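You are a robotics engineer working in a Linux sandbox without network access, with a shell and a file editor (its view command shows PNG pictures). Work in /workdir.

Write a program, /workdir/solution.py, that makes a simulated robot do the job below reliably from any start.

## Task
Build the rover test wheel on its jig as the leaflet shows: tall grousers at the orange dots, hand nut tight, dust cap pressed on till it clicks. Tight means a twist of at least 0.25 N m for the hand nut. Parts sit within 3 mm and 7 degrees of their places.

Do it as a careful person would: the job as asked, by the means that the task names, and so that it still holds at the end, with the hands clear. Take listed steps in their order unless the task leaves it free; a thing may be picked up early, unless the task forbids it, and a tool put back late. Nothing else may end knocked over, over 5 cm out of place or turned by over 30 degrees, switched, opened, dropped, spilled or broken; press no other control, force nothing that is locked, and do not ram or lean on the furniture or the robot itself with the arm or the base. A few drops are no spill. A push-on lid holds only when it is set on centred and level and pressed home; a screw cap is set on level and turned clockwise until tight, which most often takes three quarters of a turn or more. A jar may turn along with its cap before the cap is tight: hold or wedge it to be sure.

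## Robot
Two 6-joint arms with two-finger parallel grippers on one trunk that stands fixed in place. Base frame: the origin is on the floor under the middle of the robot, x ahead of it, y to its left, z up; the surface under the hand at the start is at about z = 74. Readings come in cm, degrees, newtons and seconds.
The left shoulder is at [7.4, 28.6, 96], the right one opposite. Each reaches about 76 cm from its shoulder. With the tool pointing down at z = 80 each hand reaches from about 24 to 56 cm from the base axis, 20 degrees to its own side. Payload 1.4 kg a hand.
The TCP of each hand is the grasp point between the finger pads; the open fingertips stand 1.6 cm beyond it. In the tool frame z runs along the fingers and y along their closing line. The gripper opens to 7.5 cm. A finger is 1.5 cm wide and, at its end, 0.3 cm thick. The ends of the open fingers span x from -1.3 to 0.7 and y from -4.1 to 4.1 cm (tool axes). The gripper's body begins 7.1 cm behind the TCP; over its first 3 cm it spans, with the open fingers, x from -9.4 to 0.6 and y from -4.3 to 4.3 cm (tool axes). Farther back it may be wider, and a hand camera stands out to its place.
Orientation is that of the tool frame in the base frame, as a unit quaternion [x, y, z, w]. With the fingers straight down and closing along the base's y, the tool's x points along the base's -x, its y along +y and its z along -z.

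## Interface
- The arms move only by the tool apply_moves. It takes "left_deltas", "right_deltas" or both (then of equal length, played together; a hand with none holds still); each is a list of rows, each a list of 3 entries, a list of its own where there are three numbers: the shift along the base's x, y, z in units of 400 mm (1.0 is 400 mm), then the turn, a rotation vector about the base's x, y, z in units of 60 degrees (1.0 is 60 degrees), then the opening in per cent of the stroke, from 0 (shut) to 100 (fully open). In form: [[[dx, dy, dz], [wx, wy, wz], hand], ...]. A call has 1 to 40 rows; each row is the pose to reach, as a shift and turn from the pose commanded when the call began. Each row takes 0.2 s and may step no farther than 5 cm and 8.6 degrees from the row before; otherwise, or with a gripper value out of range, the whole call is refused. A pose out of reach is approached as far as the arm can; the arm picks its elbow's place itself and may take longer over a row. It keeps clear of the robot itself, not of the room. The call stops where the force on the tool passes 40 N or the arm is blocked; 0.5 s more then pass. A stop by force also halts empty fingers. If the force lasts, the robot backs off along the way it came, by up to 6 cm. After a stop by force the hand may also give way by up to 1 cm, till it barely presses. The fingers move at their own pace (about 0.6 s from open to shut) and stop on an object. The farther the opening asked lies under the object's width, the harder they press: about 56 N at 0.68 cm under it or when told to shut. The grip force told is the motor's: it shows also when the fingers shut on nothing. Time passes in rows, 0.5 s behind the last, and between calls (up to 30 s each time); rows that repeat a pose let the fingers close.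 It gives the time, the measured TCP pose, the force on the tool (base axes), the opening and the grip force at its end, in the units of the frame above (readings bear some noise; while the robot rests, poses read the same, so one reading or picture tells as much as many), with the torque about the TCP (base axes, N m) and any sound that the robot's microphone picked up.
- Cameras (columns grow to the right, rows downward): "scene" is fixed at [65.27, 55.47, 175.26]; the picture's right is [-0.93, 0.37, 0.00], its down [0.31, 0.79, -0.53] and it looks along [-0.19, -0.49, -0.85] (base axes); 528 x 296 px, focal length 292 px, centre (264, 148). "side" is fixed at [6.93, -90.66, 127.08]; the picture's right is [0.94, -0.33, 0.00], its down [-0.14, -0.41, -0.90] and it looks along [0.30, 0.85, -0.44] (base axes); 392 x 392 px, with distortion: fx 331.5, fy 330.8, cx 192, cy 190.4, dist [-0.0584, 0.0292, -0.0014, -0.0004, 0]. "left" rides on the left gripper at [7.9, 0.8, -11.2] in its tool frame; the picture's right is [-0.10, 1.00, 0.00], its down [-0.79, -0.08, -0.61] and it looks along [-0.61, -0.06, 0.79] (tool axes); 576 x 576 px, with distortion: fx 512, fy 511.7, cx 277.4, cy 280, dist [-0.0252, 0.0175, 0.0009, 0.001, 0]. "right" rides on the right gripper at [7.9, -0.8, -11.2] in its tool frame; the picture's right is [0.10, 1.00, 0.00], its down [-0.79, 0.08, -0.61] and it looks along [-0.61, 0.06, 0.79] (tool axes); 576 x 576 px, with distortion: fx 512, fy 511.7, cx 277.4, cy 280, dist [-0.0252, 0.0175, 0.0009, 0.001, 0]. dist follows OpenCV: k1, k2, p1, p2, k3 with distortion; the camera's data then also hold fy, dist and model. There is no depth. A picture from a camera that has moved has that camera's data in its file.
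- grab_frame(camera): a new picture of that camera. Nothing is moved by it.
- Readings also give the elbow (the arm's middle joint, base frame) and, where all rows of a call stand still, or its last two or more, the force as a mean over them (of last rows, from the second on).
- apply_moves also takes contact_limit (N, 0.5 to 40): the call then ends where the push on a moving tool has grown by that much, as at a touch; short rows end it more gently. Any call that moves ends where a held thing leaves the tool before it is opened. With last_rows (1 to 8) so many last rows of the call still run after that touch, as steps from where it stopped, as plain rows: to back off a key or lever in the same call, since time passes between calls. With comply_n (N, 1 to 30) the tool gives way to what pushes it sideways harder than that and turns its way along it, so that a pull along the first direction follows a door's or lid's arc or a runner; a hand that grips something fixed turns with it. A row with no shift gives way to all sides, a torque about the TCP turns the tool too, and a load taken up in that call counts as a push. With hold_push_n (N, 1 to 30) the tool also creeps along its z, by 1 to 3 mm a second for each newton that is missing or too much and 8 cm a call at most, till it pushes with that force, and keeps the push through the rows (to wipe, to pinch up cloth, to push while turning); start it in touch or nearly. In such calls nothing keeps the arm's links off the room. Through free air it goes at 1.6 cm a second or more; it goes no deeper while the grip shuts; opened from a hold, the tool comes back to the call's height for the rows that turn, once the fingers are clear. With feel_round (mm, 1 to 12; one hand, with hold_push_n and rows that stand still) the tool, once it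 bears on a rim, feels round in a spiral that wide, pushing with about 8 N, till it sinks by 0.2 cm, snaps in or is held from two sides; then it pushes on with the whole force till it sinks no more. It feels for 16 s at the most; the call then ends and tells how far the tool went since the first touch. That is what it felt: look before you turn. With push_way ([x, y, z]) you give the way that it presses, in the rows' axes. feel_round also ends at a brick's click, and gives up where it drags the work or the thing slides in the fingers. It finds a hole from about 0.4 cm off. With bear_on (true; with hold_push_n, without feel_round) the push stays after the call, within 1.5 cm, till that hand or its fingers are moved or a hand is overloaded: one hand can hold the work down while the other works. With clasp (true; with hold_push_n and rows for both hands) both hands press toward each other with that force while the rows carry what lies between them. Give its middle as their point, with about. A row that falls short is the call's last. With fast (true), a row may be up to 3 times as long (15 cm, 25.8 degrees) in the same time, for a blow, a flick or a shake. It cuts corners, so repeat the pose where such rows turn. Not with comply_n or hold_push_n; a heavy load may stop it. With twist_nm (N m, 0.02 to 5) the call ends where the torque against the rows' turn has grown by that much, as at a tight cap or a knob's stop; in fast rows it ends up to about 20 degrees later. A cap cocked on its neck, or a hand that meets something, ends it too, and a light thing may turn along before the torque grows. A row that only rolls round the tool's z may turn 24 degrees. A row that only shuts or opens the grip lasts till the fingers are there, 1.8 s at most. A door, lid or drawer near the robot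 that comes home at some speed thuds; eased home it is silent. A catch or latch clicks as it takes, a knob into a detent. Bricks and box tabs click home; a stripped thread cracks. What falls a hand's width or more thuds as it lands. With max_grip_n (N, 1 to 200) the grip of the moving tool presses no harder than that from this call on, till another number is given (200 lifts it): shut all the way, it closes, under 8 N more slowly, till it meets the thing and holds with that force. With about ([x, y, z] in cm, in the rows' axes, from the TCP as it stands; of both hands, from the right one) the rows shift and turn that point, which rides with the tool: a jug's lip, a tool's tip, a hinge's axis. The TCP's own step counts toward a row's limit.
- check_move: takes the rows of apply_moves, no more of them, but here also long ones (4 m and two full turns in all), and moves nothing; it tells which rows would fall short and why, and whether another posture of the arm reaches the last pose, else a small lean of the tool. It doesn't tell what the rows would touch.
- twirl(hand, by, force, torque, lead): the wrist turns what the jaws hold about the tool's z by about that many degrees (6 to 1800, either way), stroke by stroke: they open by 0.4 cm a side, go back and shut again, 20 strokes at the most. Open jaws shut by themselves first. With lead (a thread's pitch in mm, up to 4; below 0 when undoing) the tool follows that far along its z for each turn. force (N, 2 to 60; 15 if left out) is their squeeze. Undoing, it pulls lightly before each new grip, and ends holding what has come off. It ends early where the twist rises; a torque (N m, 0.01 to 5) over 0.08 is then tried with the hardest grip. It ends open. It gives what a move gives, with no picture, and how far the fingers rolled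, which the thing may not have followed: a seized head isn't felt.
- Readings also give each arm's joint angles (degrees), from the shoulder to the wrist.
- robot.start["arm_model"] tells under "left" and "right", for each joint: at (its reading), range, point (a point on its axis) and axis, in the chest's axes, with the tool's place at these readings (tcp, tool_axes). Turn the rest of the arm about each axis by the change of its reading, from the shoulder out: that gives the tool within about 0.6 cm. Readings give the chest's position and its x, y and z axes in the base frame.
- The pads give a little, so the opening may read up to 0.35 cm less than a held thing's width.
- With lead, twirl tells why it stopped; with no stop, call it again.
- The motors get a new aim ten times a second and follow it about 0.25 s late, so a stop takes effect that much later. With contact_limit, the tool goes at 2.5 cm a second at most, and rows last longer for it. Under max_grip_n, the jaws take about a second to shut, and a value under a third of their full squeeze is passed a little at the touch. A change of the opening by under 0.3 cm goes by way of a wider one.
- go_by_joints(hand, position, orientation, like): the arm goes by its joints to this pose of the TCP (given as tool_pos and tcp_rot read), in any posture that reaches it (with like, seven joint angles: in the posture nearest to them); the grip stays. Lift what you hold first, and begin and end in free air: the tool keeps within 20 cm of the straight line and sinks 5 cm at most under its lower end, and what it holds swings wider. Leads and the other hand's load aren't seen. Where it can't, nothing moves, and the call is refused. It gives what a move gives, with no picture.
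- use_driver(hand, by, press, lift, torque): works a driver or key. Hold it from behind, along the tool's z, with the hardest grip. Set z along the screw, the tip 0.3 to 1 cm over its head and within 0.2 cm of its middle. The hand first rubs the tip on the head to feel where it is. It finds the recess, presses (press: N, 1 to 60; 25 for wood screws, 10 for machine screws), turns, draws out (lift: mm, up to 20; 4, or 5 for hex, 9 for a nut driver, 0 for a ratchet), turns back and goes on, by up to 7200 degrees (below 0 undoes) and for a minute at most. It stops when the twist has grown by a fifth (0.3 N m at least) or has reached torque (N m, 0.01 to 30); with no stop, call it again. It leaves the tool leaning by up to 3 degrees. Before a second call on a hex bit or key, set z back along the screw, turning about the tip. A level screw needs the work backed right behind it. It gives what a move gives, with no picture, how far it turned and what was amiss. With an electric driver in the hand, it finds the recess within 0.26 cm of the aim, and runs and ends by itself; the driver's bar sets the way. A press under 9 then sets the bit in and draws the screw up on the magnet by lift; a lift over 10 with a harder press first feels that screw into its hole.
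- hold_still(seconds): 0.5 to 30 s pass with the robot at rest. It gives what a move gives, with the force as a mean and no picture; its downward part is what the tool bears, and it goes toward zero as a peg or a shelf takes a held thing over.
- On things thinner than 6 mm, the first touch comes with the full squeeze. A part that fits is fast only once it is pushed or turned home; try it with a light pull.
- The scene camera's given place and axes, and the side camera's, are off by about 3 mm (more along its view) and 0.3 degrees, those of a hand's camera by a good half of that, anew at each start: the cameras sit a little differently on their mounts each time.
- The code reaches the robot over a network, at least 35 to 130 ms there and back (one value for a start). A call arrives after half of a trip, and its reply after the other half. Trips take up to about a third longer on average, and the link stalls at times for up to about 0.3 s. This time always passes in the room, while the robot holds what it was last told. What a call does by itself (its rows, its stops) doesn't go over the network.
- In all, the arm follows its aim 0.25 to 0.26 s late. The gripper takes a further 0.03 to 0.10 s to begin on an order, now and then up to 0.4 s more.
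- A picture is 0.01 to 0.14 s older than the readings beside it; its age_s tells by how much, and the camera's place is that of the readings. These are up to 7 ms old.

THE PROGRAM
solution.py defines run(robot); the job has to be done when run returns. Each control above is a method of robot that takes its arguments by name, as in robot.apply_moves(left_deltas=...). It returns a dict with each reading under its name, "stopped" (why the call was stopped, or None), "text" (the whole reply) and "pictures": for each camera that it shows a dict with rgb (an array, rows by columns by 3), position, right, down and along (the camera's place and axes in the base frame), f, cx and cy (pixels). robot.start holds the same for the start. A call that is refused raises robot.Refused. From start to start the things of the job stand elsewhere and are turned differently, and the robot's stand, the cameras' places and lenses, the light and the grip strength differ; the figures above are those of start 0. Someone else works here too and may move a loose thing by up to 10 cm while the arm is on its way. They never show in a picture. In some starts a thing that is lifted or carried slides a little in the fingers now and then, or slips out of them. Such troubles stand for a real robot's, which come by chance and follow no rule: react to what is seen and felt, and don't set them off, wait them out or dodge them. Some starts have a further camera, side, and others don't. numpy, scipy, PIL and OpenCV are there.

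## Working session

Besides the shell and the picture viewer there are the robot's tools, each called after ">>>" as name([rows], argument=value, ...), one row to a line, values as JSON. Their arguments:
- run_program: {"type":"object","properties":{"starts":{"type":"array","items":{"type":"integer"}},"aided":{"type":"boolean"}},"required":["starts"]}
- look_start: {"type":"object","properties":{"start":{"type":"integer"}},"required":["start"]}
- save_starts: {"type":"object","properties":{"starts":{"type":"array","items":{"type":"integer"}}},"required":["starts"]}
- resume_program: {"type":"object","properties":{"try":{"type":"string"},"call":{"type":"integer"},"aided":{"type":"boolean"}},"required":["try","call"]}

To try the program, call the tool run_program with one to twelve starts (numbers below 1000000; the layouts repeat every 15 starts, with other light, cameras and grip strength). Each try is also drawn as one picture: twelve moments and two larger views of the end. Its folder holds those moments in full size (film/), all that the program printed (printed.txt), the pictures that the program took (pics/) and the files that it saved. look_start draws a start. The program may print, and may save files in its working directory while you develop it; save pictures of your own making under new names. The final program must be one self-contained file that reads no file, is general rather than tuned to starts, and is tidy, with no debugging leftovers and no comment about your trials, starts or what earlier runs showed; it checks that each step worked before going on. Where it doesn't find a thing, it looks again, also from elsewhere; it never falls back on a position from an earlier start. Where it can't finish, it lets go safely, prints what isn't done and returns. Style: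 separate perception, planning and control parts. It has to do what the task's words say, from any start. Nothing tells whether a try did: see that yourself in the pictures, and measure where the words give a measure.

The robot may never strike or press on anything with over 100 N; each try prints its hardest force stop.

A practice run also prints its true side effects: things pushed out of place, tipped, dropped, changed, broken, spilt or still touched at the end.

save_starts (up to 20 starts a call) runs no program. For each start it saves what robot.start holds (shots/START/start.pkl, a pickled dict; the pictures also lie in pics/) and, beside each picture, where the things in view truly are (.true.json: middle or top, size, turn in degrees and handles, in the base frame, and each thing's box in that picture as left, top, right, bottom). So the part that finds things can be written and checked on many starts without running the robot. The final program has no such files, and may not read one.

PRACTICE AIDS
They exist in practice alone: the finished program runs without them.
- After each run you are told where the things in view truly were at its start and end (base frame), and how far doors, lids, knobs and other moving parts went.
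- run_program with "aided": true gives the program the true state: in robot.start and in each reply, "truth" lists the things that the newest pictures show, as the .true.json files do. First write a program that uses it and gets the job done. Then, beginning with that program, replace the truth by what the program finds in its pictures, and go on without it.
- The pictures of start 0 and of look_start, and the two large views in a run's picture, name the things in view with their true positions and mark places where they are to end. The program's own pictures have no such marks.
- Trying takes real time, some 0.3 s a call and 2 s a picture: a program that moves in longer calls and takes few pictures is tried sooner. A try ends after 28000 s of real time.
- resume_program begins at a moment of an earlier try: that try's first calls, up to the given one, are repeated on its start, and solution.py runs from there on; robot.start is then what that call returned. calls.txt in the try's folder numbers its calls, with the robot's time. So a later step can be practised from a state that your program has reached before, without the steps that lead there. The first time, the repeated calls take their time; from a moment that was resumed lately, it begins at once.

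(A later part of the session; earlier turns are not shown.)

```bash
cd /workdir && cat src/f_planning.py
```

```text
# ======================================================================================
# Planning: grips
# ======================================================================================

TILTS, LEANS = np.arange(-60, 46, 7.5), np.arange(-55, 41, 5.0)
GROUSER_GRIP_DEPTH = 1.8


class Grip:
    """A pinch of a part: the tool's pose in the part's frame, and the part's width there."""

    def __init__(self, point, heading, tilt, width, cost=0.0, frame=np.eye(4), press=0.0):
        """The pads meet over the point, with the fingertips down at its height.

        The hand leans by the tilt: below zero it points along the heading with its camera low.
        """
        tool = turn(Z, heading) @ turn(Y, tilt) @ DOWN
        pad, *tips = transform(tool, [PAD, (FINGER_FRONT, 0, 1.6), (FINGER[0][1], 0, 1.6)])
        lowest = min(tip[Z] for tip in tips)
        self.pose = inv(frame) @ shift(*np.subtract(point, (pad[X], pad[Y], lowest))) @ tool
        self.width, self.opening, self.press = width, width and max(width, HEAD_WIDTH) + 1.5, press
        self.cost = cost + abs(tilt + 20) / 80

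    def holds(self, opening):
        """Whether shut fingers that read this opening have the part between them."""
        return max(self.width - 0.55, 0.14) < opening < self.width + 0.35


def grips_for(shape, stance):
    """The ways to pinch a part that rests in this stance, but for those that its symmetries give."""
    length, height = shape.high[X], shape.high[Z]
    if shape is DRUM:
        return [Grip((4.7, 0, height - 1.7), heading, tilt, 1.4, cost)
                for heading, cost in ((180, 0.0), (0, 1.0)) for tilt in TILTS]
    if shape is COVER:
        return [Grip((0, 0, 0.5), heading, tilt, 4.76) for heading in range(0, 72, 18) for tilt in TILTS]
    if shape not in GROUSERS and stance == 1:
        return [Grip((share * height, 0, -0.7), heading, tilt, 2 * length, frame=ON_ITS_RIM)
                for share in (0.6, 0.75) for heading in (0, 180) for tilt in LEANS]
    if shape not in GROUSERS and stance == 2:
        return [Grip((0, 0, 0.2 - height), 0, tilt, 2 * length, frame=UPSIDE_DOWN) for tilt in LEANS]
    if shape not in GROUSERS:
        levels = {WASHER: ((-0.45, 0.0), (0.0, 1.0)), NUT: ((0.45, 0.0),)}.get(shape, ((0.2, 0.0),))
        return [Grip((0, 0, z), 0, tilt, 2 * length, cost) for z, cost in levels for tilt in TILTS]
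    if stance == 0:
        z = height - GROUSER_GRIP_DEPTH
        ways = [((0.2, 0, z), 0, HEAD_WIDTH, 0.4), ((0.2, 0, z), 180, HEAD_WIDTH, 0.2),
                ((length / 2, 0, z), 90, length, 0.0), ((length / 2, 0, z), -90, length, 0.0)]
        return [Grip(point, heading, tilt, width, cost) for point, heading, width, cost in ways for tilt in TILTS]
    grips = []
    for sign, tilt, along in itertools.product((1, -1), LEANS, (-1.5, 0.0, 1.5)):
        if stance == 1:
            grips.append(Grip((along, 0, max(length - 1.55, 0.8)), 90 - 90 * sign, tilt, BLADE_WIDTH, frame=turn(Y, -90)))
        else:
            grips.append(Grip((length / 2, along, -0.15), 90 * sign, tilt, length, frame=turn(X, 90), press=0.3))
    return grips


class Place:
    """A pose where a part is taken up or let go, and how far the tool has to rise from there.

    The tool rises straight up, but from a `sheltered` place it draws back along its fingers.
    """

    def __init__(self, pose, rise, thing=None, seat=None, drop=0.0, sheltered=False):
        self.pose, self.rise, self.thing, self.seat, self.drop = pose, rise, thing, seat, drop
        self.sheltered, self.cost = sheltered, (drop - seat.drops[0]) / 2 if seat else 0.0


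def way_up(tools, sheltered):
    """How the tool moves for each cm that it rises."""
    return np.where(np.expand_dims(sheltered, -1), tools[..., :3, Z] / tools[..., Z, Z, None], (0, 0, 1))


class Transfer:
    """One pick and place. `taken` and `put` are the tool's poses in the frames of the two places."""

    def __init__(self, cost, arm, grip, source, taken, target, put):
        self.cost, self.arm, self.grip = cost, arm, grip
        self.source, self.taken, self.target, self.put = source, taken, target, put

    @property
    def origin(self):
        """The part's pose before the transfer, turned as the grip has it."""
        return self.source.thing.pose @ self.taken @ inv(self.grip.pose)

    @property
    def twin(self):
        """The part's pose in the target's frame, turned as the grip has it."""
        return self.put @ inv(self.grip.pose)


class Shove(Transfer):
    """A transfer in which the shut fingers push the part over the mat."""

    LENGTH = 5.0


# ======================================================================================
# Planning: room for the arms
# ======================================================================================

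def least_distances(centres, radii, things, cap):
    """For each row of spheres, the least distance to any of the things, up to the cap."""
    flat, spans = centres.reshape(-1, 3), np.broadcast_to(radii, centres.shape[:2]).ravel()
    gaps = np.full(len(flat), float(cap))
    low = np.flatnonzero(flat[:, Z] - spans < MAT_Z + STUD_TOP + 2 + cap)
    for thing in things:
        corners = transform(thing.pose, thing.shape.corners)
        near = low if corners[:, Z].max() < MAT_Z + STUD_TOP + 2 else np.arange(len(flat))
        for axis in (Y, X, Z):
            values, reach = flat[near, axis], spans[near] + cap
            near = near[(values > corners[:, axis].min() - reach) & (values < corners[:, axis].max() + reach)]
        if len(near):
            found = thing.shape.distance(transform(inv(thing.pose), flat[near])) - spans[near]
            gaps[near] = np.minimum(gaps[near], found)
    return gaps.reshape(centres.shape[:2]).min(1)


def ball_gaps(centres, radii, other_centres, other_radii):
    gaps = norm(centres[..., :, None, :] - other_centres[..., None, :, :], axis=-1)
    return (gaps - radii[:, None] - other_radii).min((-1, -2))


class Planner:
    """Finds poses, routes and transfers that the arms can reach with room to spare."""

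    LEAST_SLACK, STAGING_COST = 3.0, 2.5
    CLUTTER_TOP = MAT_Z + 5.5
    LINK_RADII = np.concatenate([spheres[:, 3] for spheres in LINK_BALLS.values()])
    # Fingertips may come down to the floor; the rest of the hand keeps well off it.
    FLOOR_GRACE = np.where(HAND_SLIDES == 0, -0.3, np.where(HAND_BALLS[:, Z] > 0.5, 0.7, 0.1))

    def __init__(self, bench, arms):
        self.bench, self.arms = bench, arms
        self.random = np.random.default_rng(0)
        self.shunned, self.least_room = [], 0.3

    def spheres(self, arm, joints, opening):
        """The centres of the spheres of the hand, of the links, and of the hand where the robot reads it to be."""
        frames = arm.chain.frames(joints)
        local = HAND_BALLS[:, :3] + (np.reshape(opening, (-1, 1)) * HAND_SLIDES)[..., None] * (0, 1, 0)
        links = [transform(frames[k], spheres[:, :3]) for k, spheres in LINK_BALLS.items()]
        return transform(arm.tool_at(joints), local), np.concatenate(links, 1), transform(frames[-1], local)

    def room(self, arm, joints, opening, ignore=(), held=None, other_arm=False, cap=1.5):
        """The least distance between the arm and all else, for each row of joints."""
        hand, links, as_read = self.spheres(arm, joints, opening)
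        things = [thing for thing in self.bench.obstacles() if thing not in ignore]
        radii, body, own = HAND_BALLS[:, 3], HAND_SLIDES == 0, len(LINK_BALLS[1]) + len(LINK_BALLS[2]) - 1
        head = body & (HAND_BALLS[:, Z] > -13)
        gaps = [least_distances(hand, radii + 0.3 * body, things, cap),
                least_distances(as_read, radii + 0.2 + 0.9 * body, [self.bench.platform], cap),
                least_distances(hand + self.FLOOR_GRACE[:, None] * (0, 0, 1), radii, self.bench.floors, cap),
                least_distances(links[:, 2:], self.LINK_RADII[2:] + 0.5, things + self.bench.floors, cap),
                2 * ball_gaps(hand[:, head], radii[head], links[:, :own], self.LINK_RADII[:own] + 1.0)]
        if held:
            points = transform(arm.tool_at(joints) @ held.pose, np.unique(held.shape.corners.round(), axis=0))
            gaps.append(least_distances(points, 0.3, things + self.bench.floors, cap))
        if other_arm:
            other = self.other(arm)
            theirs = np.concatenate(self.spheres(other, other.joints[None], other.opening)[:2], 1)[0]
            big = np.r_[radii, self.LINK_RADII]
            mine = np.concatenate([hand, links], 1)
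            gaps.append(ball_gaps(mine[:, big > 0.6], big[big > 0.6], theirs[big > 0.6], big[big > 0.6] + 2.0))
        return np.min(gaps, axis=0)

    def other(self, arm):
        return next(other for other in self.arms if other is not arm)

    def pose_costs(self, arm, tools, opening, rises=(0.0,), ignore=(), sheltered=False):
        """What it costs to have the tool at each pose and risen from it; inf where it cannot be."""
        shape, ways = tools.shape[:-2], way_up(tools, sheltered).reshape(-1, 1, 3)
        tools, opening = tools.reshape(-1, 4, 4), np.broadcast_to(opening, shape).ravel()
        rises = np.broadcast_to(rises, shape + np.shape(rises)[-1:]).reshape(-1, np.shape(rises)[-1])
        live = np.flatnonzero(tools[:, 2, 2] < -0.3)
        for side, pose in self.shunned:
            if side == arm.side:
                live = live[norm((tools[live] - pose)[:, :3] * (8, 8, 8, 1), axis=(1, 2)) > 3.5]
        raised = np.repeat(tools[live, None], rises.shape[1], 1)
        raised[..., :3, 3] += rises[live, :, None] * ways[live]
        joints = arm.joints_for(raised)
        slack = arm.chain.slack(joints).min(1)
        live, joints, slack = (values[slack > self.LEAST_SLACK] for values in (live, joints, slack))
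        room = np.full(len(live), np.inf)
        for level in range(rises.shape[1]):
            rows = np.flatnonzero(room > self.least_room)
            for some in np.array_split(rows, 1 + len(rows) // 1000) if len(rows) else ():
                found = self.room(arm, joints[some, level], opening[live[some]], ignore)
                room[some] = np.minimum(room[some], found)
        stretch = np.maximum(-30 - joints[:, 0, 2], 0)
        comfort = np.maximum(12 - slack, 0) / 10 + stretch / 15 + np.abs(joints[:, 0, 4:]) @ (1 / 150, 1 / 250)
        costs = np.full(len(tools), np.inf)
        costs[live] = np.where(room > self.least_room, comfort + np.maximum(1.0 - room, 0), np.inf)
        return costs.reshape(shape)

    def room_at(self, arm, tool, opening, ignore=()):
        """The room that the arm has with the tool at a pose; -inf if it does not reach there."""
        joints = arm.joints_for(tool[None])
        return self.room(arm, joints, opening, ignore)[0] if arm.chain.slack(joints)[0] > 1 else -np.inf

    def raised(self, arm, joints, height):
        """Joints that lift the tool by about this much, letting it tilt a little."""
        weights = np.array([1, 1, 1, 0.1, 0.1, 0.1])
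        jacobian = arm.chain.jacobian(joints) * weights[:, None]
        up = np.r_[arm.chain.forward(joints)[2, :3], 0, 0, 0]
        step = np.linalg.solve(jacobian.T @ jacobian + 0.004 * np.eye(6), jacobian.T @ up)
        return joints + step * height

    def route(self, arm, goal, opening, ignore=()):
        """A smooth way to the goal joints, high over the parts, and the room along it."""
        start, shares = arm.joints, np.linspace(0, 1, 41)[:, None]
        low, high = np.minimum(arm.chain.LOW + 2, start), np.maximum(arm.chain.HIGH - 2, start)
        low[2] = min(arm.chain.STRETCHED + 12, start[2])
        lifts = sorted(itertools.product((0, 5, 11, 18, 28), repeat=2), key=lambda pair: sum(pair) + max(pair))
        detours = [(self.raised(arm, start, a), self.raised(arm, goal, b)) for a, b in lifts]
        detours += [(self.raised(arm, start, 15) + self.random.normal(0, 18, 6),
                     self.raised(arm, goal, 15) + self.random.normal(0, 18, 6)) for _ in range(60)]
        best = None
        for count, (first, second) in enumerate(detours):
            path = np.clip((1 - shares) ** 3 * start + 3 * shares * (1 - shares) * ((1 - shares) * first + shares * second)
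                           + shares ** 3 * goal, low, high)
            room = self.room(arm, path, opening, ignore, arm.held, other_arm=True, cap=4.0)
            tools = arm.tool_at(path)
            points = np.vstack([[PAD], transform(arm.held.pose, arm.held.shape.corners)]) if arm.held else [PAD]
            height = transform(tools, points)[..., Z].min(1) - self.CLUTTER_TOP
            ways = [np.maximum(norm(tools[:, :3, 3] - tools[k, :3, 3], axis=1) - 1, 0) for k in (0, -1)]
            lack = [np.minimum(2.0, np.minimum(gap[0] + 0.25 * ways[0], gap[-1] + 0.25 * ways[1])) - gap
                    for gap in (room, height)]
            lack = max(lack[0].max(), 0.5 * lack[1].max())
            if best is None or lack < best[0] - 0.05:
                best = lack, path, room
            if best[0] < 0.2 or (count >= len(lifts) and best[0] < 0.8):
                break
        _, path, room = best
        if room.min() < min(room[0], room[-1], 0.5) - 0.25:
            raise Trouble(f"the {arm.side} arm has no free way")
        return path, room

    def viewpoints(self, arm, point, away, tilt=-10.0, heading=None):
        """Tool poses from which the camera sees the point from about this far away, best first."""
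        bearing = math.degrees(math.atan2(*(point - arm.chain.base[:3, 3])[1::-1]))
        heading = bearing if heading is None else heading
        tools, costs = [], []
        for swing, lean, scale in itertools.product(range(-80, 81, 20), np.arange(-45, 31, 7.5), (0.7, 0.85, 1, 1.2)):
            tool = turn(Z, bearing + swing) @ turn(Y, lean) @ DOWN
            seen = transform(tool @ arm.camera, [unit(np.array([0, -0.3, 1])) * away * scale])[0]
            tools.append(shift(*(point - seen)) @ tool)
            costs.append(abs(lean - tilt) / 20 + abs(wrap(bearing + swing - heading)) / 50 + 4 * abs(scale - 1))
        tools = np.array(tools)
        joints = arm.joints_for(tools)
        good = np.flatnonzero((arm.chain.slack(joints) > 6) & (tools[:, 2, 3] > self.CLUTTER_TOP + 3))
        if len(good):
            good = good[self.room(arm, joints[good], STROKE, held=arm.held, cap=4.0) > 3.0]
        return tools[good[np.argsort(np.array(costs)[good])]]

    def spread_out(self, arm, tools, count):
        """So many of the poses, as unlike in their joints as can be, in a short order."""
        joints, chosen = arm.joints_for(tools), [0]
        while len(chosen) < min(count, len(tools)):
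            chosen.append(int(norm(joints[:, None] - joints[chosen], axis=2).min(1).argmax()))
        order = min(itertools.permutations(chosen[1:]),
                    key=lambda rest: np.abs(np.diff(joints[[0, *rest]], axis=0)).max(1).sum())
        return tools[[0, *order]]

    def look_before(self, arm, tool, thing):
< truncated lines 269-321 >
...       if np.isfinite(score.max()) and all(norm(points[score.argmax()] - spot) > 4 for spot in spots):
                spots.append(points[score.argmax()])
        return spots

    def source(self, thing):
        """The place from which a loose part is taken; it may lie under the wheel's rim."""
        corners = transform(inv(self.bench.jig.pose) @ thing.pose, thing.shape.corners)
        under = (norm(corners[:, :2], axis=1) < WHEEL_RADIUS + 1) & (corners[:, Z] < DRUM_Z)
        return Place(thing.pose, 4.0, thing, sheltered=under.any() and self.bench.landmark is not self.bench.jig)

    def stages(self, shape, stance, ignore=()):
        """Places on the mat where a part can be set down to be taken up anew."""
        return [Place(shift(x, y, MAT_Z) @ rest, 3.0)
                for x, y in self.free_spots(shape.radius + 1.5, ignore) for rest in shape.rests(stance, 20)]

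    def place_costs(self, arm, shape, grips, places, ignore=()):
        """For each grip and place: the cost of the best of the part's symmetries, and the tool there."""
        local = shape.symmetries @ np.array([grip.pose for grip in grips])[:, None]
        tools = np.array([place.pose for place in places])[:, None] @ local[:, None]
        rises = np.array([place.rise for place in places])[:, None, None] * (0, 0.4, 1)
        openings = np.array([grip.opening for grip in grips])[:, None, None]
        costs = self.pose_costs(arm, tools, openings, rises, ignore, [[place.sheltered] for place in places])
        return (costs.min(2) + [place.cost for place in places],
                local[np.arange(len(grips))[:, None], costs.argmin(2)])

    def blindness(self, arm, shape, places, tools):
        """The cost of a poor view of the seats: a hand that leans back hides them, and a low camera misjudges depth."""
        poses = np.array([place.pose for place in places])
        tools = poses @ tools
        sight = unit((tools @ arm.camera)[..., :3, 3] - transform(poses, [shape.middle])[:, 0])
        costs = np.maximum(4 * tools[..., Z, X] - 0.5, 0) + np.maximum(25 - np.arcsin(sight[..., Z]) / RAD, 0) / 8
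        return costs * [place.seat is not None for place in places]

    def transfers(self, shape, stance, sources, targets, ignore=()):
        """The cheapest transfer from each source to each target; None where there is none."""
        table = [[None] * len(targets) for _ in sources]
        for arm in self.arms if sources and targets else ():
            grips = grips_for(shape, stance)
            if sources[0].thing:
                found = [self.place_costs(arm, shape, grips, [source], [source.thing]) for source in sources]
                take, taken = (np.concatenate(part, 1) for part in zip(*found))
                usable = np.flatnonzero(np.isfinite(take).any(1))
                if not len(usable):
                    continue
                grips, take, taken = [grips[k] for k in usable], take[usable], taken[usable]
                give, put = self.place_costs(arm, shape, grips, targets, ignore)
            else:
                give, put = self.place_costs(arm, shape, grips, targets, ignore)
                usable = np.flatnonzero(np.isfinite(give).any(1))
                if not len(usable):
                    continue
                grips, give, put = [grips[k] for k in usable], give[usable], put[usable]
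                take, taken = self.place_costs(arm, shape, grips, sources, ignore)
            own = np.array([grip.cost for grip in grips])
            blind = self.blindness(arm, shape, targets, put)
            totals = (take + own[:, None])[:, :, None] + (give + blind)[:, None, :]
            for s, t in zip(*np.nonzero(np.isfinite(totals.min(0)))):
                g = totals[:, s, t].argmin()
                if table[s][t] is None or totals[g, s, t] < table[s][t].cost:
                    table[s][t] = Transfer(totals[g, s, t], arm, grips[g], sources[s], taken[g, s],
                                           targets[t], put[g, t])
        return table

    def by_stages(self, source, targets):
        """The first transfer of the cheapest way over one or two stages, and that way's cost."""
        shape, ignore = source.thing.shape, [source.thing]
        stance = shape.stance_of(source.pose)
        upright = self.stages(shape, 0, ignore)
        onward = costs_of(self.transfers(shape, 0, upright, targets, ignore), targets).min(1, initial=np.inf)
        upright, onward = [place for place, cost in zip(upright, onward) if cost < np.inf], onward[onward < np.inf]
        first = self.transfers(shape, stance, [source], upright, ignore)[0]
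        totals = costs_of([first], upright)[0] + onward + self.STAGING_COST
        if totals.min(initial=np.inf) == np.inf and upright:
            # A round part that is upside down goes by way of its rim.
            halfway = stance if shape in GROUSERS else min(stance, 1)
            between = self.stages(shape, halfway, ignore)
            second = costs_of(self.transfers(shape, halfway, between, upright, ignore), upright)
            first = self.transfers(shape, stance, [source], between, ignore)[0]
            totals = costs_of([first], between)[0] + (second + onward).min(1) + 2 * self.STAGING_COST
        return (first[totals.argmin()], totals.min()) if totals.min(initial=np.inf) < np.inf else (None, np.inf)

    def toward(self, seats):
        """The next pick and place that brings a loose part toward one of these seats, or None."""
        shape, jig = seats[0].shape, self.bench.jig.pose
        targets = [Place(shift(z=drop) @ jig @ seat.pose, seat.clear - drop, seat=seat, drop=drop)
                   for seat in seats for drop in seat.drops]
        sources = [self.source(thing) for thing in self.bench.find(shape)]
        upright = [source for source in sources if shape.stance_of(source.pose) == 0]
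        table = self.transfers(shape, 0, upright, targets)
        costs = costs_of(table, targets)
        pairs = zip(*linear_sum_assignment(np.minimum(costs, 2 * self.STAGING_COST + 1)))
        direct = min((table[s][t] for s, t in pairs if table[s][t]), key=lambda move: move.cost, default=None)
        if direct and direct.cost < self.STAGING_COST + 1.5:
            return direct
        for source in sorted(sources, key=lambda source: source not in upright):
            staged, cost = self.by_stages(source, targets)
            if staged:
                return direct if direct and direct.cost < cost else staged
        return direct

    def clearing(self, shape):
        """A pick and place that takes a small part away from beside a part of this shape, or None."""
        pairs = [(norm(thing.middle - other.middle) - shape.radius, other) for thing in self.bench.find(shape)
                 for other in self.bench.loose if other is not thing and other.shape.colour]
        for _, other in sorted((pair for pair in pairs if pair[0] < 8), key=lambda pair: pair[0]):
            stance = other.shape.stance_of(other.pose)
            moves = self.transfers(other.shape, stance, [self.source(other)], self.stages(other.shape, stance), [other])[0]
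            if any(moves):
                return min(filter(None, moves), key=lambda move: move.cost)
        return None

    def ways_out(self, thing):
        """The directions in which a crowded part can slide over the mat, each with the room that it gains."""
        corners = transform(thing.pose, np.unique(thing.shape.corners.round(1), axis=0))
        if abs(corners[:, Z].min() - MAT_Z) > 0.7:
            return []
        ways = turn(Z, np.arange(0, 360, 15))[:, :3, X]
        slides = ways[:, None] * np.linspace(0, Shove.LENGTH, 4)[:, None]
        swept = (slides[:, 1:, None] + corners).reshape(len(ways), -1, 3)
        free = least_distances(swept, 0.0, [other for other in self.bench.obstacles() if other is not thing], 1.0) > 0
        before, after = (self.openness(thing.middle + slides[:, k], 7.0, [thing]) for k in (0, -1))
        good = free & (after > before + 0.5) & (self.bench.off_mat(thing.middle + slides[:, -1]) < -2)
        return list(zip(ways[good], (after - before)[good]))

    def shoving(self, shape):
        """A push that takes a crowded part of this shape into the open, or None."""
        grips = [Grip((0, 0, 0), heading, tilt, 0.0) for heading in range(0, 360, 20) for tilt in TILTS[::2]]
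        poses, shoves = np.array([grip.pose for grip in grips]), []
        for thing, arm in itertools.product(self.bench.find(shape), self.arms):
            source, corners = self.source(thing), transform(thing.pose, shape.corners)
            for way, gain in self.ways_out(thing):
                x, y, _ = thing.middle + way * (((corners - thing.middle) @ way).min() - 1.1)
                starts, slide = shift(x, y, corners[:, Z].min()) @ poses, way * (Shove.LENGTH + 0.7)
                # The flat of a finger pushes best.
                costs = [grip.cost for grip in grips] - np.abs(poses[:, :3, Y] @ way) - gain / 2
                for share, rises, ignore in ((0, (0, 1.6, 4), []), (0.5, (0,), [thing]), (1, (0, 1.6, 4), [thing])):
                    live = np.isfinite(costs)
                    tools = shift(*slide * share) @ starts[live]
                    costs[live] += self.pose_costs(arm, tools, 0.0, rises, ignore, source.sheltered and not share) / 2
                best, taken = costs.argmin(), inv(thing.pose) @ starts
                if np.isfinite(costs[best]):
                    target = Place(shift(*slide) @ thing.pose, 4.0)
                    shoves.append(Shove(costs[best], arm, grips[best], source, taken[best], target, taken[best]))
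        return min(shoves, key=lambda shove: shove.cost, default=None)

    def shun(self, move):
        """Keeps later transfers away from the tool pose at which this one has failed."""
        pose = move.target.pose @ move.put if move.arm.held else move.source.thing.pose @ move.taken
        self.shunned.append((move.arm.side, pose))

    def refuge(self, move):
        """A pose at which the held part of a failed transfer can be set down."""
        shape = move.source.thing.shape
        places = self.stages(shape, shape.stance_of(move.origin)) if shape.colour else []
        if places:
            costs, tools = self.place_costs(move.arm, shape, [move.grip], places)
            costs = costs[0] + [distance(place.pose, move.origin) / 50 for place in places]
            if np.isfinite(costs.min()):
                return places[costs.argmin()].pose @ tools[0, costs.argmin()] @ inv(move.grip.pose)
        return move.origin

    def resting_tool(self, arm, grip, goal):
        """The tool pose that sets the held part down at the goal, as nearly level as the room allows."""
        corners = arm.held.shape.corners
        for share in (0.0, 0.3, 0.6, 1.0):
            tool = blend(goal @ inv(arm.held.pose), goal @ grip.pose, share)
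            gap = transform(tool @ arm.held.pose, corners)[:, Z].min() - transform(goal, corners)[:, Z].min()
            tool = shift(z=-gap) @ tool
            if self.room_at(arm, tool, grip.opening) > -0.3:
                return tool
        return shift(z=max((tool - goal @ grip.pose)[Z, 3], 0.0)) @ goal @ grip.pose

    def next_transfer(self, seats):
        """The next pick and place on the way to one of these seats, with less room if need be; or None."""
        shape = seats[0].shape
        move = self.toward(seats)
        if move is None and self.shunned:
            self.shunned = []
            move = self.toward(seats)
        usual = self.least_room
        for self.least_room in (0.05, -0.2):
            move = move or self.toward(seats) or self.clearing(shape) or self.shoving(shape)
        self.least_room = usual
        return move


class Lookout:
    """Picks camera poses that show the bench bit by bit, and then again from other sides."""

    def __init__(self, planner):
        self.bench, self.points = planner.bench, planner.bench.zone_points(2.0, MAT_Z + 1.5)
        options = [self.options(planner, arm) for arm in planner.arms]
        self.arms = np.repeat(planner.arms, [len(tools) for tools, _, _ in options])
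        self.tools, self.joints, self.sees = (np.concatenate(part) for part in zip(*options))
        self.fresh = np.ones(len(self.tools))

    def options(self, planner, arm):
        """An arm's poses over the bench, their joints, and which points each shows clear of the fingers."""
        grid = itertools.product(range(-80, 81, 10), (18, 24, 30, 36, 42), (98, 107), range(-60, 61, 30), (-10, 5, 20))
        foot = shift(*arm.chain.base[:2, 3])
        tools = np.array([foot @ turn(Z, bearing) @ shift(reach, 0, z) @ turn(Z, heading) @ turn(Y, tilt) @ DOWN
                          for bearing, reach, z, heading, tilt in grid])
        tools = tools[(arm.chain.slack(arm.joints_for(tools)) > 6) & (tools[:, Y, 3] * SIDES[arm.side] > -10)]
        tools = tools[planner.room(arm, arm.joints_for(tools), STROKE, cap=4.0) > 3.0]
        view = arm.first_view
        clear = np.pad(~view.blocked()[1:-1, 1:-1], 1)
        margins = cv2.distanceTransform(np.uint8(clear), cv2.DIST_L2, 3)
        local = transform(inv(tools @ arm.camera), self.points)
        margins = view.sample(margins, view.project(transform(view.pose, local)))
        return tools, arm.joints_for(tools), (margins * local[..., Z] / view.focal[0] > 2.8) & (norm(local, axis=2) < 50)

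    def behind_wheel(self):
        """For each pose and point, whether the drum on the jig is in the way."""
        eyes = (self.tools @ [arm.camera for arm in self.arms])[:, None, :3, 3]
        hidden = np.zeros(self.sees.shape, bool)
        for drum, z in itertools.product(self.bench.find(DRUM, self.bench.mounted), np.linspace(0, DRUM_HEIGHT, 3)):
            share = (drum.pose[Z, 3] + z - self.points[:, Z:]) / (eyes - self.points)[..., Z:]
            hidden |= norm((self.points + share * (eyes - self.points) - drum.middle)[..., :2], axis=-1) < 9.5
        return hidden

    def tour(self, place=None):
        """Arms and their poses, without end; they look round the place at first, if one is given."""
        need = np.ones(len(self.points))
        if place is not None:
            need += 50 * np.exp(-(norm(self.points[:, :2] - place[:2], axis=1) / 10) ** 2)
        sees, same_arm = self.sees & ~self.behind_wheel(), np.ones(len(self.tools), bool)
        while True:
            ways = norm(self.joints - [arm.joints for arm in self.arms], axis=1) + 500 * ~same_arm
            best = int(np.argmax(sees @ need * self.fresh / (1 + ways / 400)))
            same_arm = self.arms == self.arms[best]
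            need[sees[best]] *= 0.08
            self.fresh *= 1 - 0.8 * same_arm * np.exp(-(norm(self.joints - self.joints[best], axis=1) / 25) ** 2)
            yield self.arms[best], self.tools[best]


def costs_of(table, targets):
    return np.reshape([move.cost if move else np.inf for row in table for move in row], (len(table), len(targets)))
```

```bash
cd /workdir && cat src/e_bench.py | sed -n 215,548p
```

```text
                if thing.shape in PERCHES and thing.shape is not shape]

    def floors_behind(self, view, pixel, fallen):
        """The heights of the floors on which a small part seen at this pixel may rest."""
        beyond = self.off_mat(view.point_at(pixel, MAT_Z + 1.5))
        floors = [z for z, possible in ((MAT_Z, beyond < 3), (TABLE_Z, beyond > -3)) if possible]
        return floors + [z for thing, z in self.perches(None)
                         if fallen and norm((view.point_at(pixel, z + 0.8) - thing.middle)[:2]) < 10.5]

    def can_rest(self, thing, floor):
        if floor != TABLE_Z:
            return self.off_mat(thing.middle) < 0.7
        return self.off_mat(transform(thing.pose, thing.shape.corners)).min() > -0.7 and self.off_mat(thing.middle) < 6

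    def zone_points(self, spacing, z):
        """Points over the mat and over the strip of table before it and beside it."""
        step = round(spacing / self.chart.step)
        points = self.chart.points[::step, ::step].reshape(-1, 2)
        points = points[(self.off_mat(points) < 5) & (points[:, X] < self.jig.pose[X, 3] + self.MAT_X[1])]
        return np.c_[points, np.full(len(points), z)]

    def zone(self, view):
        """The pixels in which loose parts are looked for."""
        mask = np.zeros(view.image.shape[:2], np.uint8)
        for z in (TABLE_Z, MAT_Z + 3):
            pixels = view.project(self.zone_points(0.25, z))
            mask[tuple(pixels[view.contains(pixels)].astype(int).T[::-1])] = 1
        return (cv2.dilate(mask, np.ones((15, 15), np.uint8)) > 0) | view.covered(thing for thing, _ in self.perches(None))


class Eyes:
    """Keeps the calibration and the bench up to date from pictures."""

    COLOURED = {"orange": (TALL,), "blue": (SHORT,), "yellow": (SPACER, CAP), "red": (NUT,)}
    # How far a part on the jig may lie from its seat: across, up, tilt and yaw.
    PLAY = {JIG: (0.01, 0.01, 0.01, 0.01), DRUM: (0.05, 0.08, 0.4, 2.0), COVER: (0.05, 0.08, 0.4, 2.0)}

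    def __init__(self, calibration, bench):
        self.calibration, self.bench = calibration, bench
        # Parts of these shapes may have fallen: they may lie any way up, on other parts or against them.
        self.fallen = set()

    def reseat(self):
        self.bench.set_jig(self.calibration.jig_pose)

    def radii(self, view, shape, pose, spread):
        """Search radii, in pixels, that fall from what the spread allows to the finest."""
        sigma = math.sqrt(np.trace(spread[:3, :3]) + np.trace(spread[3:, 3:]) * (shape.radius * RAD) ** 2)
        first = np.clip(1.5 * sigma * view.focal[0] / distance(pose, view.pose), 5, 20)
        return (*np.geomspace(first, 2, 3 + int(first / 5)), 2)

    def fit(self, view, shape, guess, slack, others=(), on_jig=False):
        spread = slack + self.calibration.spread(view, guess, on_jig)
        return Fit(view, shape, guess, spread, others, self.radii(view, shape, guess, spread))

    def sight_jig(self, view):
        """Finds the bare jig, however far off the readings are, and learns from it."""
        jig, slack = self.bench.jig, spread_of([0.01] * 6)
        x, y = jig.pose[:2, 3]
        spread = self.calibration.spread(view, jig.pose, True)
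        guesses = [jig.pose]
        if np.trace(spread[:3, :3]) > 0.5 ** 2:
            places = guess_flat(view, JIG, Chart((x - 16, x + 16), (y - 16, y + 16)), MAT_Z, count=1)
            yaws = np.arange(0, 72, 12) if spread[5, 5] > 5 ** 2 else [yaw_of(jig.pose)]
            guesses += [pose @ turn(Z, wrap(yaw, 72)) for _, pose in places for yaw in yaws]
        fits = [Fit(view, JIG, guess, spread, radii=(14, 10, 7, 5, 3, 2, 2)) for guess in guesses]
        best = persist(view, max(fits, key=lambda fit: fit.count), spread, (), 0.9)
        note("  jig", best.support, best.seen)
        if best.support < 0.82 or best.seen < 0.35:
            return False
        if spread[5, 5] > 5 ** 2:
            best.pose = JIG.turned_like(best.pose, jig.pose)
            self.calibration.state[Calibration.JIG[2]] = yaw_of(best.pose)
        self.calibration.learn(view, best, self.calibration.jig_pose, slack, True)
        self.reseat()
        return True

    def sight_holders(self, view, held=()):
        """Learns from the holders, if the view shows enough of them."""
        self.reseat()
        pose, slack = self.bench.jig.pose, spread_of([0.04] * 6)
        spread = slack + self.calibration.spread(view, pose, True)
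        fit = Fit(view, HOLDERS, pose, spread, self.bench.things + list(held), (16, 11, 7, 5, 3, 2, 2))
        if fit.support > 0.7 and fit.count > 70:
            self.calibration.learn(view, fit, pose, slack, True)
            self.reseat()
        note("  holders", fit.support, fit.count, offset(inv(pose) @ fit.pose))

    def sight_wheel(self, view, held=()):
        """Fits the topmost large part on the jig and learns from it. Gives the part, or None."""
        self.reseat()
        thing = self.bench.landmark
        slack = level_spread(thing.shape, thing.pose, *self.PLAY[thing.shape])
        others = [other for other in self.bench.things if other is not thing] + list(held)
        fit = self.fit(view, thing.shape, thing.pose, slack, others, True)
        least = 20 if fit.support > 0.7 else 60
        fit = persist(view, fit, slack + 9 * self.calibration.spread(view, thing.pose, True), others, 0.7)
        note("  wheel", fit.support, fit.count, least)
        if fit.support < 0.7 or fit.count < least:
            return None
        self.calibration.learn(view, fit, thing.pose, slack, True)
        self.reseat()
        thing.pose = fit.pose
        return thing

    def leaning(self, view, shape, guess, others):
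        """The fit of a part that may lean on something, begun from a rough guess."""
        spread = level_spread(shape, guess, 1.5, 1.0, 20.0, 20.0) + self.calibration.spread(view, guess)
        fit = Fit(view, shape, guess, spread, others, (14, 10, 7, 5, 3, 2, 2))
        fit = persist(view, fit, spread, others, 0.9, swing=min(50 / shape.radius, 15))
        # It cannot lie lower than the floor, so it is that much nearer to the camera.
        thing = Thing(shape, fit.pose)
        floor = MAT_Z if self.bench.off_mat(thing.middle) < -shape.radius else TABLE_Z
        sunk, sight = floor - transform(fit.pose, shape.corners)[:, Z].min(), view.pose[:3, 3] - thing.middle
        fit.pose = shift(*sight * max(sunk, 0) / sight[Z]) @ fit.pose
        fit.support *= 1 - np.clip(sunk - 0.5, 0, 1)
        return fit

    def spot_flat(self, view, shape, chart=None):
        """The best fit of a loose drum, cover or washer in the view, or None."""
        bench, chart = self.bench, chart or self.bench.chart
        others = [thing for thing in bench.things if thing.shape is not shape or thing.seat is not None]
        count = 20 if shape is WASHER and shape in self.fallen else 3
        guesses = [pose for _, pose in guess_flat(view, shape, chart, MAT_Z, others, count)]
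        rough = guesses[:3]
        if shape is WASHER:
            raised = [pose for _, pose in guess_flat(view, shape, chart, MAT_Z + WASHER_POST, others)]
            guesses = ([pose for pose in guesses if distance(pose, bench.post.pose) > 2.8]
                       + [pose for pose in raised if distance(pose, bench.post.pose) < 2.5])
        known = [thing.pose for thing in bench.find(shape)]
        fits = [self.fit(view, shape, pose, level_spread(shape, pose, 0.4, 0.05, 0.1, 4.0), others)
                for pose in guesses + known if bench.off_mat(pose[:3, 3]) < 2]
        fit = max(fits, key=lambda fit: fit.count * fit.support, default=None)
        if fit and fit.support > 0.25:
            slack = level_spread(shape, fit.guess, 1.0, 0.05, 0.1, 8.0)
            fits.append(persist(view, fit, slack + self.calibration.spread(view, fit.guess), others, 0.7))
        if shape in self.fallen and not any(fit.seen > 0.3 and fit.support > 0.8 for fit in fits):
            for thing, z in bench.perches(shape):
                around = Chart(thing.middle[X] + np.array([-14, 14]), thing.middle[Y] + np.array([-14, 14]))
                rough += [pose for _, pose in guess_flat(view, shape, around, z, count=2)]
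            leaning = [self.leaning(view, shape, pose, others) for pose in rough + known if bench.off_mat(pose[:3, 3]) < 6]
            fits += [fit for fit in leaning if fit.support > (0.78 if shape is WASHER else 0.6)]
        fits = [fit for fit in fits if fit.seen > 0.3 and fit.support > (0.7 if shape is WASHER else 0.45)]
        return max(fits, key=lambda fit: fit.support * math.sqrt(fit.seen), default=None)

    def learn_level(self, view, fit):
        """Learns from a part that lies flat on the mat, if it is large and shows well."""
        if fit.shape is WASHER or fit.shape in self.fallen or fit.support < 0.7:
            return
        expected = shift(*fit.pose[:2, 3], MAT_Z) @ turn(Z, yaw_of(fit.pose))
        self.calibration.learn(view, fit, expected, level_spread(fit.shape, expected, 5, 0.03, 0.05, 20), False)

    def field(self, view, colour):
        """Where a colour shows that is not that of the wheel."""
        bench = self.bench
        drums = bench.find(DRUM, bench.things)
        if self.fallen.intersection(self.COLOURED[colour]):
            misleading = view.blocked([thing for thing in bench.wheel if thing.shape.colour]
                                      + [Thing(DOTS, drum.pose) for drum in drums])
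            if colour == "blue":
                misleading |= view.covered([bench.jig], 4) & view.uncovered(drums, 4)
        else:
            misleading = view.blocked(bench.wheel + drums)
        others = [thing for thing in bench.loose if thing.shape.colour not in (colour, None)]
        return colour_field(view, colour, misleading, [*others, bench.holders])

    def rate(self, view, field, fit, floor, trust=1.0):
        """How well a fit explains a blob, its quality from 0 to 1, and the part; None if it will not do."""
        thing = Thing(fit.shape, fit.pose)
        hits, misses = agreement(view, field, thing)
        coloured = hits >= (0.3 if fit.support > 0.75 else 0.5) and misses <= 0.3 * hits
        if fit.support < 0.55 or not coloured or not self.bench.can_rest(thing, floor):
            return None
        if fit.shape is CAP and CAP in self.fallen and not right_way_round(view, thing):
            trust *= 0.5
        # A grouser's outline may fit either way round; what was seen before tips the balance.
        if fit.shape in GROUSERS and any(map(thing.resembles, self.bench.loose)):
            trust *= 1.4
        return trust * fit.count * fit.support / (1 + fit.error + 6 * misses), fit.support * fit.seen, thing

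    def explain(self, view, shapes, field, blob, others):
        """The part that explains a coloured blob best, with a quality from 0 to 1; or None."""
        bench, pixel, fallen = self.bench, np.argwhere(blob).mean(0)[::-1], self.fallen.intersection(shapes)
        # From close by, a part's size in the picture may tell its height better than the arm's readings do.
        close = blob.sum() > 2500
        doubt = 5 if close else 1
        sigma = math.sqrt(doubt * self.calibration.spread(view, shift(*view.point_at(pixel, MAT_Z + 1.5)))[Z, Z])
        lifts = sigma * np.array([0, -1, 1, -2, 2] if close and sigma > 0.2 else [0])
        others = [*others, bench.holders] + [thing for thing in bench.things
                                             if thing.seat is not None or thing.shape not in shapes]
        stances = [[Thing(shape, pose) for pose in shape.rests(stance, 15)]
                   for shape in shapes for stance in range(len(shape.stances))
                   if stance == 0 or shape in GROUSERS or shape in fallen]
        groups, count = (stances, 5) if fallen else ([sum(stances, [])], 12 if close else 5)
        options, rough = [], []
        for floor, rests in itertools.product(bench.floors_behind(view, pixel, fallen), groups):
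            guesses = guess_coloured(view, rests, field, blob, floor + lifts, count)
            rough += [(guess, floor) for guess in guesses[:1]]
            for guess in guesses:
                slack = level_spread(guess.shape, guess.pose, 0.3, 0.05, 0.3, 10.0)
                spread = slack + doubt * self.calibration.spread(view, guess.pose)
                fit = Fit(view, guess.shape, guess.pose, spread, others, (8, 6, 4, 2.5, 2) if close else (6, 4, 2.5, 2))
                gap = transform(fit.pose, fit.shape.corners)[:, Z].min() - floor
                options.append(self.rate(view, field, fit, floor, 1 / (1 + 0.06 * (gap / (sigma + 0.1)) ** 2)))
        if blob.sum() > 500 and not any(option and option[1] > 0.8 for option in options):
            rough += [(thing, MAT_Z) for thing in bench.loose if norm(view.project([thing.middle])[0] - pixel) < 40]
            options += [self.rate(view, field, self.leaning(view, guess.shape, guess.pose, others), floor, 0.8)
                        for guess, floor in rough if guess.shape in fallen]
        return max(filter(None, options), key=lambda option: option[0], default=(None,))[1:] or None

    def spot_coloured(self, view, colour, field):
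        """The loose parts of a colour that the view shows, each with the quality of its fit."""
        field, found = field.copy(), []
        _, labels = cv2.connectedComponents(np.uint8(field > 0))
        areas = np.bincount(labels.ravel())
        for label in sorted(np.unique(labels[self.bench.zone(view) & (labels > 0)]), key=lambda label: -areas[label]):
            blob, others = labels == label, []
            while 120 < blob.sum() < 40000:
                best = self.explain(view, self.COLOURED[colour], field, blob, others)
                if best is None:
                    break
                found.append(best)
                others.append(best[1])
                covered = view.covered(others[-1:], 2)
                field[covered] = 0
                rest = cv2.morphologyEx(np.uint8(blob & ~covered), cv2.MORPH_OPEN, np.ones((5, 5), np.uint8)) > 0
                blob = rest if rest.sum() < 0.9 * blob.sum() else rest & False
        return found

    def take_stock(self, views, wanted):
        """Finds the wanted loose parts, given as a count for each shape, in views of the whole bench."""
        bench = self.bench
        bench.loose = []
        for shape in (DRUM, COVER, WASHER):
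            fits = [(self.spot_flat(view, shape), view) for view in views if wanted[shape]]
            fits = [(fit, view) for fit, view in fits if fit]
            if fits:
                fit, view = max(fits, key=lambda pair: pair[0].support * math.sqrt(pair[0].seen))
                bench.loose.append(Thing(shape, fit.pose))
        for colour, shapes in self.COLOURED.items():
            if not any(wanted[shape] for shape in shapes):
                continue
            fields = [self.field(view, colour) for view in views]
            options = []
            for view, field in zip(views, fields):
                for quality, thing in self.spot_coloured(view, colour, field):
                    votes = np.sum([agreement(v, f, thing) for v, f in zip(views, fields)], axis=0)
                    options.append((quality + (votes[0] - 2 * votes[1]) / (votes.sum() + 0.5), thing))
            for score, thing in sorted(options, key=lambda option: -option[0]):
                alone = all(norm(thing.middle - other.middle) > 2.2 for other in bench.loose if other.shape.colour)
                if score > 0.6 and alone and len(bench.find(thing.shape)) < wanted[thing.shape]:
                    bench.loose.append(thing)

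    def refresh(self, view, colour):
        """Brings the loose parts of a colour up to date with a view. Gives those that it shows."""
        bench, shown = self.bench, []
        field = self.field(view, colour)
        found = [thing for quality, thing in self.spot_coloured(view, colour, field) if quality > 0.5]
        for thing in [thing for thing in bench.loose if thing.shape.colour == colour]:
            twins = [new for new in found if new.shape is thing.shape and norm(new.middle - thing.middle) < 2]
            hits, misses = agreement(view, field, thing)
            if twins:
                thing.pose = thing.shape.turned_like(twins[0].pose, thing.pose)
                found.remove(twins[0])
                shown.append(thing)
            elif misses > 0.25 and misses > 4 * hits:
                bench.forget(thing)
        bench.loose += found
        return shown + found

    def sight_kind(self, view, shape, near=None):
        """Brings the loose parts of a shape up to date. Gives those that the view shows."""
        if shape.colour:
            return self.refresh(view, shape.colour)
        chart = None if near is None else Chart(near[X] + np.array([-24, 24]), near[Y] + np.array([-24, 24]))
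        fit = self.spot_flat(view, shape, chart)
        if fit is None:
            return []
        self.learn_level(view, fit)
        if not self.bench.find(shape):
            self.bench.loose.append(Thing(shape, fit.pose))
        thing = self.bench.find(shape)[0]
        thing.pose = shape.turned_like(fit.pose, thing.pose)
        return [thing]

    def sight_held(self, view, held):
        """Measures where a part, given in the tool frame, sits in the fingers. Tells whether it could."""
        pinch = shift(*PAD)
        slack = spread_of((0.25, 0.1, 0.25, 1.0, 3.0, 2.0), inv(held.pose) @ pinch)

        def attempt(slide, radii=(12, 8, 5, 3, 2, 2)):
            guess = view.tool @ pinch @ slide @ inv(pinch) @ held.pose
            return Fit(view, held.shape, guess, slack, self.bench.wheel, radii)

        best = attempt(np.eye(4))
        if best.support < 0.8:
            wide = attempt(np.eye(4), (20, 14, 9, 6, 4, 3, 2, 2))
            best = wide if wide.support > best.support + 0.03 else best
            down = -view.tool[2, :3]
            slides = [shift(*(down * drop)) @ turn(Y, swing) for drop in (0, 0.6) for swing in (-20, -10, 0, 10, 20)]
            slid = max(map(attempt, slides), key=lambda fit: fit.count * fit.support)
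            best = slid if slid.support > best.support + 0.15 else best
        note("  held", round(best.support, 2), best.count, offset(inv(view.tool @ held.pose) @ best.pose))
        if best.support < 0.45 or best.count < 20:
            return None
        held.pose = inv(view.tool) @ best.pose
        return best

    def sight_seated(self, view, thing, highest):
        """How far over its seat a part on the jig stands, up to the highest; None if it does not show."""
        shape, others = thing.shape, [other for other in self.bench.things if other is not thing]
        slack = level_spread(shape, thing.pose, 0.07, 0.3, 1.0, 2.0)
        fits = [self.fit(view, shape, shift(z=lift) @ thing.pose, slack, others, True)
                for lift in np.arange(0, highest + 0.3, 0.5)]
        fits = [fit for fit in fits if norm((fit.pose - thing.pose)[:2, 3]) < 0.4]
        best = max(fits, key=lambda fit: fit.count * fit.support ** 2, default=None)
        note("  seated", shape.name, best and (round(best.support, 2), best.count, offset(inv(thing.pose) @ best.pose)))
        if best is None or best.support < 0.55 or best.count < 15:
            return 0.0 if shape in GROUSERS and self.is_flush(view, thing) else None
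        return (best.pose - thing.pose)[Z, 3]

    def is_flush(self, view, grouser):
        """Whether a grouser's colour shows in the mouth of its slot, and not above it."""
        end = np.vstack([np.linspace((0.17, -0.55, 0), (0.17, 0.55, 0), 8),
                         np.linspace((0.8, 0, 0), (grouser.shape.high[X] - 0.2, 0, 0), 8)])
        colour, shares = cv2.dilate(np.uint8(view.coloured(grouser.shape.colour)), np.ones((3, 3), np.uint8)), []
        for z in (GROUSER_HALF - 0.05, GROUSER_HALF + 0.6):
            points = end + (0, 0, z)
            pixels = view.project(transform(grouser.pose, points))
            shown = view.contains(pixels) & in_sight(view.pose[:3, 3], grouser, points, [*view.hand, self.bench.jig], 0.05)
            if shown.sum() < 8:
                return False
            shares.append(view.sample(colour, pixels[None, shown]).mean())
        return shares[0] > 0.55 > shares[1]
```

```bash
cd /workdir && ls runs/027_start45/pics | grep "^3[01]" | head -20; cat sheet.py | head -30; grep -n "47\.[0-9]* *-1[56]" runs/027_start45/notes.txt | head -5 | cut -c1-200
```

```text
304_right.json
304_right.png
307_right.json
307_right.png
312_right.json
312_right.png
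314_scene.json
314_scene.png
318_right.json
318_right.png
import sys,dev,cv2,numpy as np
run=sys.argv[1]; ks=list(map(int,sys.argv[2:]))
st,L=dev.looks(run)
ims=[]
for l in L:
    if l['k'] in ks:
        im=np.ascontiguousarray(l['picture']['rgb'][:,:,::-1]); cv2.putText(im,str(l['k']),(5,25),0,.8,(0,255,255),2); ims.append(cv2.resize(im,(480,480),interpolation=cv2.INTER_AREA))
while len(ims)%3: ims.append(ims[0]*0)
cv2.imwrite('/tmp/sheet.png',np.vstack([np.hstack(ims[i:i+3]) for i in range(0,len(ims),3)]))
332:[308 t682 cpu158] pick right short grouser [ 47.2  -16.13  75.47] change [   1.8     0.51    0.13    0.34    0.18 -147.71] cost -1.84 stage
336:[312 t691 cpu160] pick right short grouser [ 47.2  -15.85  75.41] change [  1.68  -0.42   0.    -0.3   -0.66 147.51] cost 1.19 stage
339:[316 t704 cpu167] pick right short grouser [ 47.23 -16.07  75.73] change [   1.63    0.8     0.02    0.13    0.33 -147.8 ] cost -1.59 stage
343:[320 t711 cpu168] pick right short grouser [ 47.11 -15.93  75.42] change [  1.89  -0.22  -0.12  -0.18  -0.17 147.82] cost 2.21 stage
346:[324 t724 cpu175] pick right short grouser [ 47.21 -16.16  75.47] change [   1.7     0.55    0.11    0.16    0.37 -147.47] cost -1.77 stage
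```

```bash
cd /workdir && ls runs/027_start45/pics | grep png | tr '\n' ' ' | cut -c1-3000 | tail -c 900; echo; grep -n "grab_frame" runs/027_start45/calls.txt | sed -n '95,125p' | cut -c1-80
```

```text
340_right.png 342_right.png 349_right.png 353_right.png 357_right.png 361_right.png 366_right.png 370_right.png 374_right.png 378_right.png 384_right.png 389_right.png 391_right.png 398_right.png 400_right.png 405_right.png 407_scene.png 411_right.png 413_right.png 418_right.png 420_scene.png 424_right.png 426_right.png 431_right.png 433_right.png 435_right.png 440_right.png 442_right.png 448_right.png 450_scene.png 454_right.png 456_right.png 461_right.png 463_scene.png 467_right.png 469_right.png 474_right.png 476_right.png 478_right.png 483_right.png 485_right.png 574_right.png 577_left.png 583_left.png 585_scene.png 589_left.png 591_left.png 593_left.png 595_left.png 597_left.png 600_right.png 602_right.png 604_right.png 606_right.png 608_right.png 610_right.png 612_right.png 615_right.png 617_right.png 619_right.png 621_right.png 624_left.png 626_left.png 628_left.png 630_left.png 

316:316 703.5 s grab_frame
320:320 711.1 s grab_frame
324:324 723.8 s grab_frame
328:328 732.8 s grab_frame
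332:332 744.7 s grab_frame
336:336 752.4 s grab_frame
341:341 762.5 s grab_frame
346:346 770.3 s grab_frame
348:348 776.3 s grab_frame
355:355 785.2 s grab_frame
357:357 789.8 s grab_frame
362:362 797.4 s grab_frame
364:364 799.1 s grab_frame
368:368 805.5 s grab_frame
370:370 818.4 s grab_frame
375:375 826.0 s grab_frame
377:377 828.4 s grab_frame
381:381 836.5 s grab_frame
383:383 842.6 s grab_frame
388:388 851.3 s grab_frame
390:390 856.3 s grab_frame
392:392 859.0 s grab_frame
397:397 864.5 s grab_frame
399:399 870.2 s grab_frame
404:404 877.8 s grab_frame
406:406 880.7 s grab_frame
410:410 886.5 s grab_frame
412:412 892.1 s grab_frame
417:417 899.8 s grab_frame
419:419 902.1 s grab_frame
423:423 908.8 s grab_frame
```

```bash
cd /workdir && cat looks.py; grep -n "def looks" -A22 dev.py; ls runs/027_start45/pics | grep png | awk -F_ '$1>=310 && $1<=345' | tr '\n' ' '
```

```text
import dev,sys,warnings,pickle,copy
warnings.simplefilter('ignore')
# looks.py RUN : replays the run with its own solution.py and saves the state at each picture as plain data
RUN=sys.argv[1]
ECHO=True; exec(compile(open(f'runs/{RUN}/solution.py').read(),'sol','exec')); note=lambda *a:None
rep=dev.Replay(RUN); OUT=[]; JOB=[]
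init=Job.__init__
def ini(s,robot): JOB.append(s); init(s,robot)
Job.__init__=ini
pic=Link.picture; LAST={}
def picture(s,c): LAST['p']=pic(s,c); return LAST['p']
Link.picture=picture
look=Arm.look
def lk(s):
    v=look(s); b=JOB[0].bench
    th=lambda t:(t.shape.name,t.pose.copy(),t.seat)
    OUT.append(dict(k=rep.k,picture=LAST['p'],side=s.side,joints=v.joints,camera=v.camera,opening=v.opening,load=v.load,tool=v.tool,
        held=s.held and th(s.held),mounted=[th(t) for t in b.mounted],loose=[th(t) for t in b.loose],jig=b.jig.pose.copy(),
        cal=(s.calibration.state.copy(),s.calibration.covariance.copy(),dict(s.calibration.seen_at)),truth=s.link.readings.get('truth')))
    return v
Arm.look=lk
try: main(rep)
except (dev.Done,Trouble): pass
pickle.dump((rep.start,OUT),open(f'runs/{RUN}/looks.pkl','wb')); print(RUN,len(OUT))
77:def looks(run): return pickle.load(open(f'/workdir/runs/{run}/looks.pkl','rb'))
78-def clean_source():
79-    import re, ast
80-    lines=[l for l in source().split('\n') if not re.match(r'\s*(note\(|if count < 2: truly\()',l)]
81-    tree=ast.parse('\n'.join(lines))
82-    for h in ast.walk(tree):
83-        if isinstance(h,ast.ExceptHandler) and h.name and not any(isinstance(n,ast.Name) and n.id==h.name for n in ast.walk(h)):
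84-            lines[h.lineno-1]=lines[h.lineno-1].replace(' as '+h.name,'')
85-    return '\n'.join(lines)
86-def build_clean(): open('/workdir/solution.py','w').write(clean_source())
312_right.png 314_scene.png 318_right.png 320_right.png 325_right.png 327_right.png 333_right.png 335_right.png 340_right.png 342_right.png 
```

```bash
cd /workdir && (time timeout 570 python looks.py 027_start45 > /tmp/l45.txt 2>&1; tail -1 /tmp/l45.txt) 2>&1 | tail -5; python sheet.py 027_start45 295 308 312 316 320 324
```

```text
real	4m13.047s
user	4m16.488s
sys	0m1.632s
027_start45 147
```

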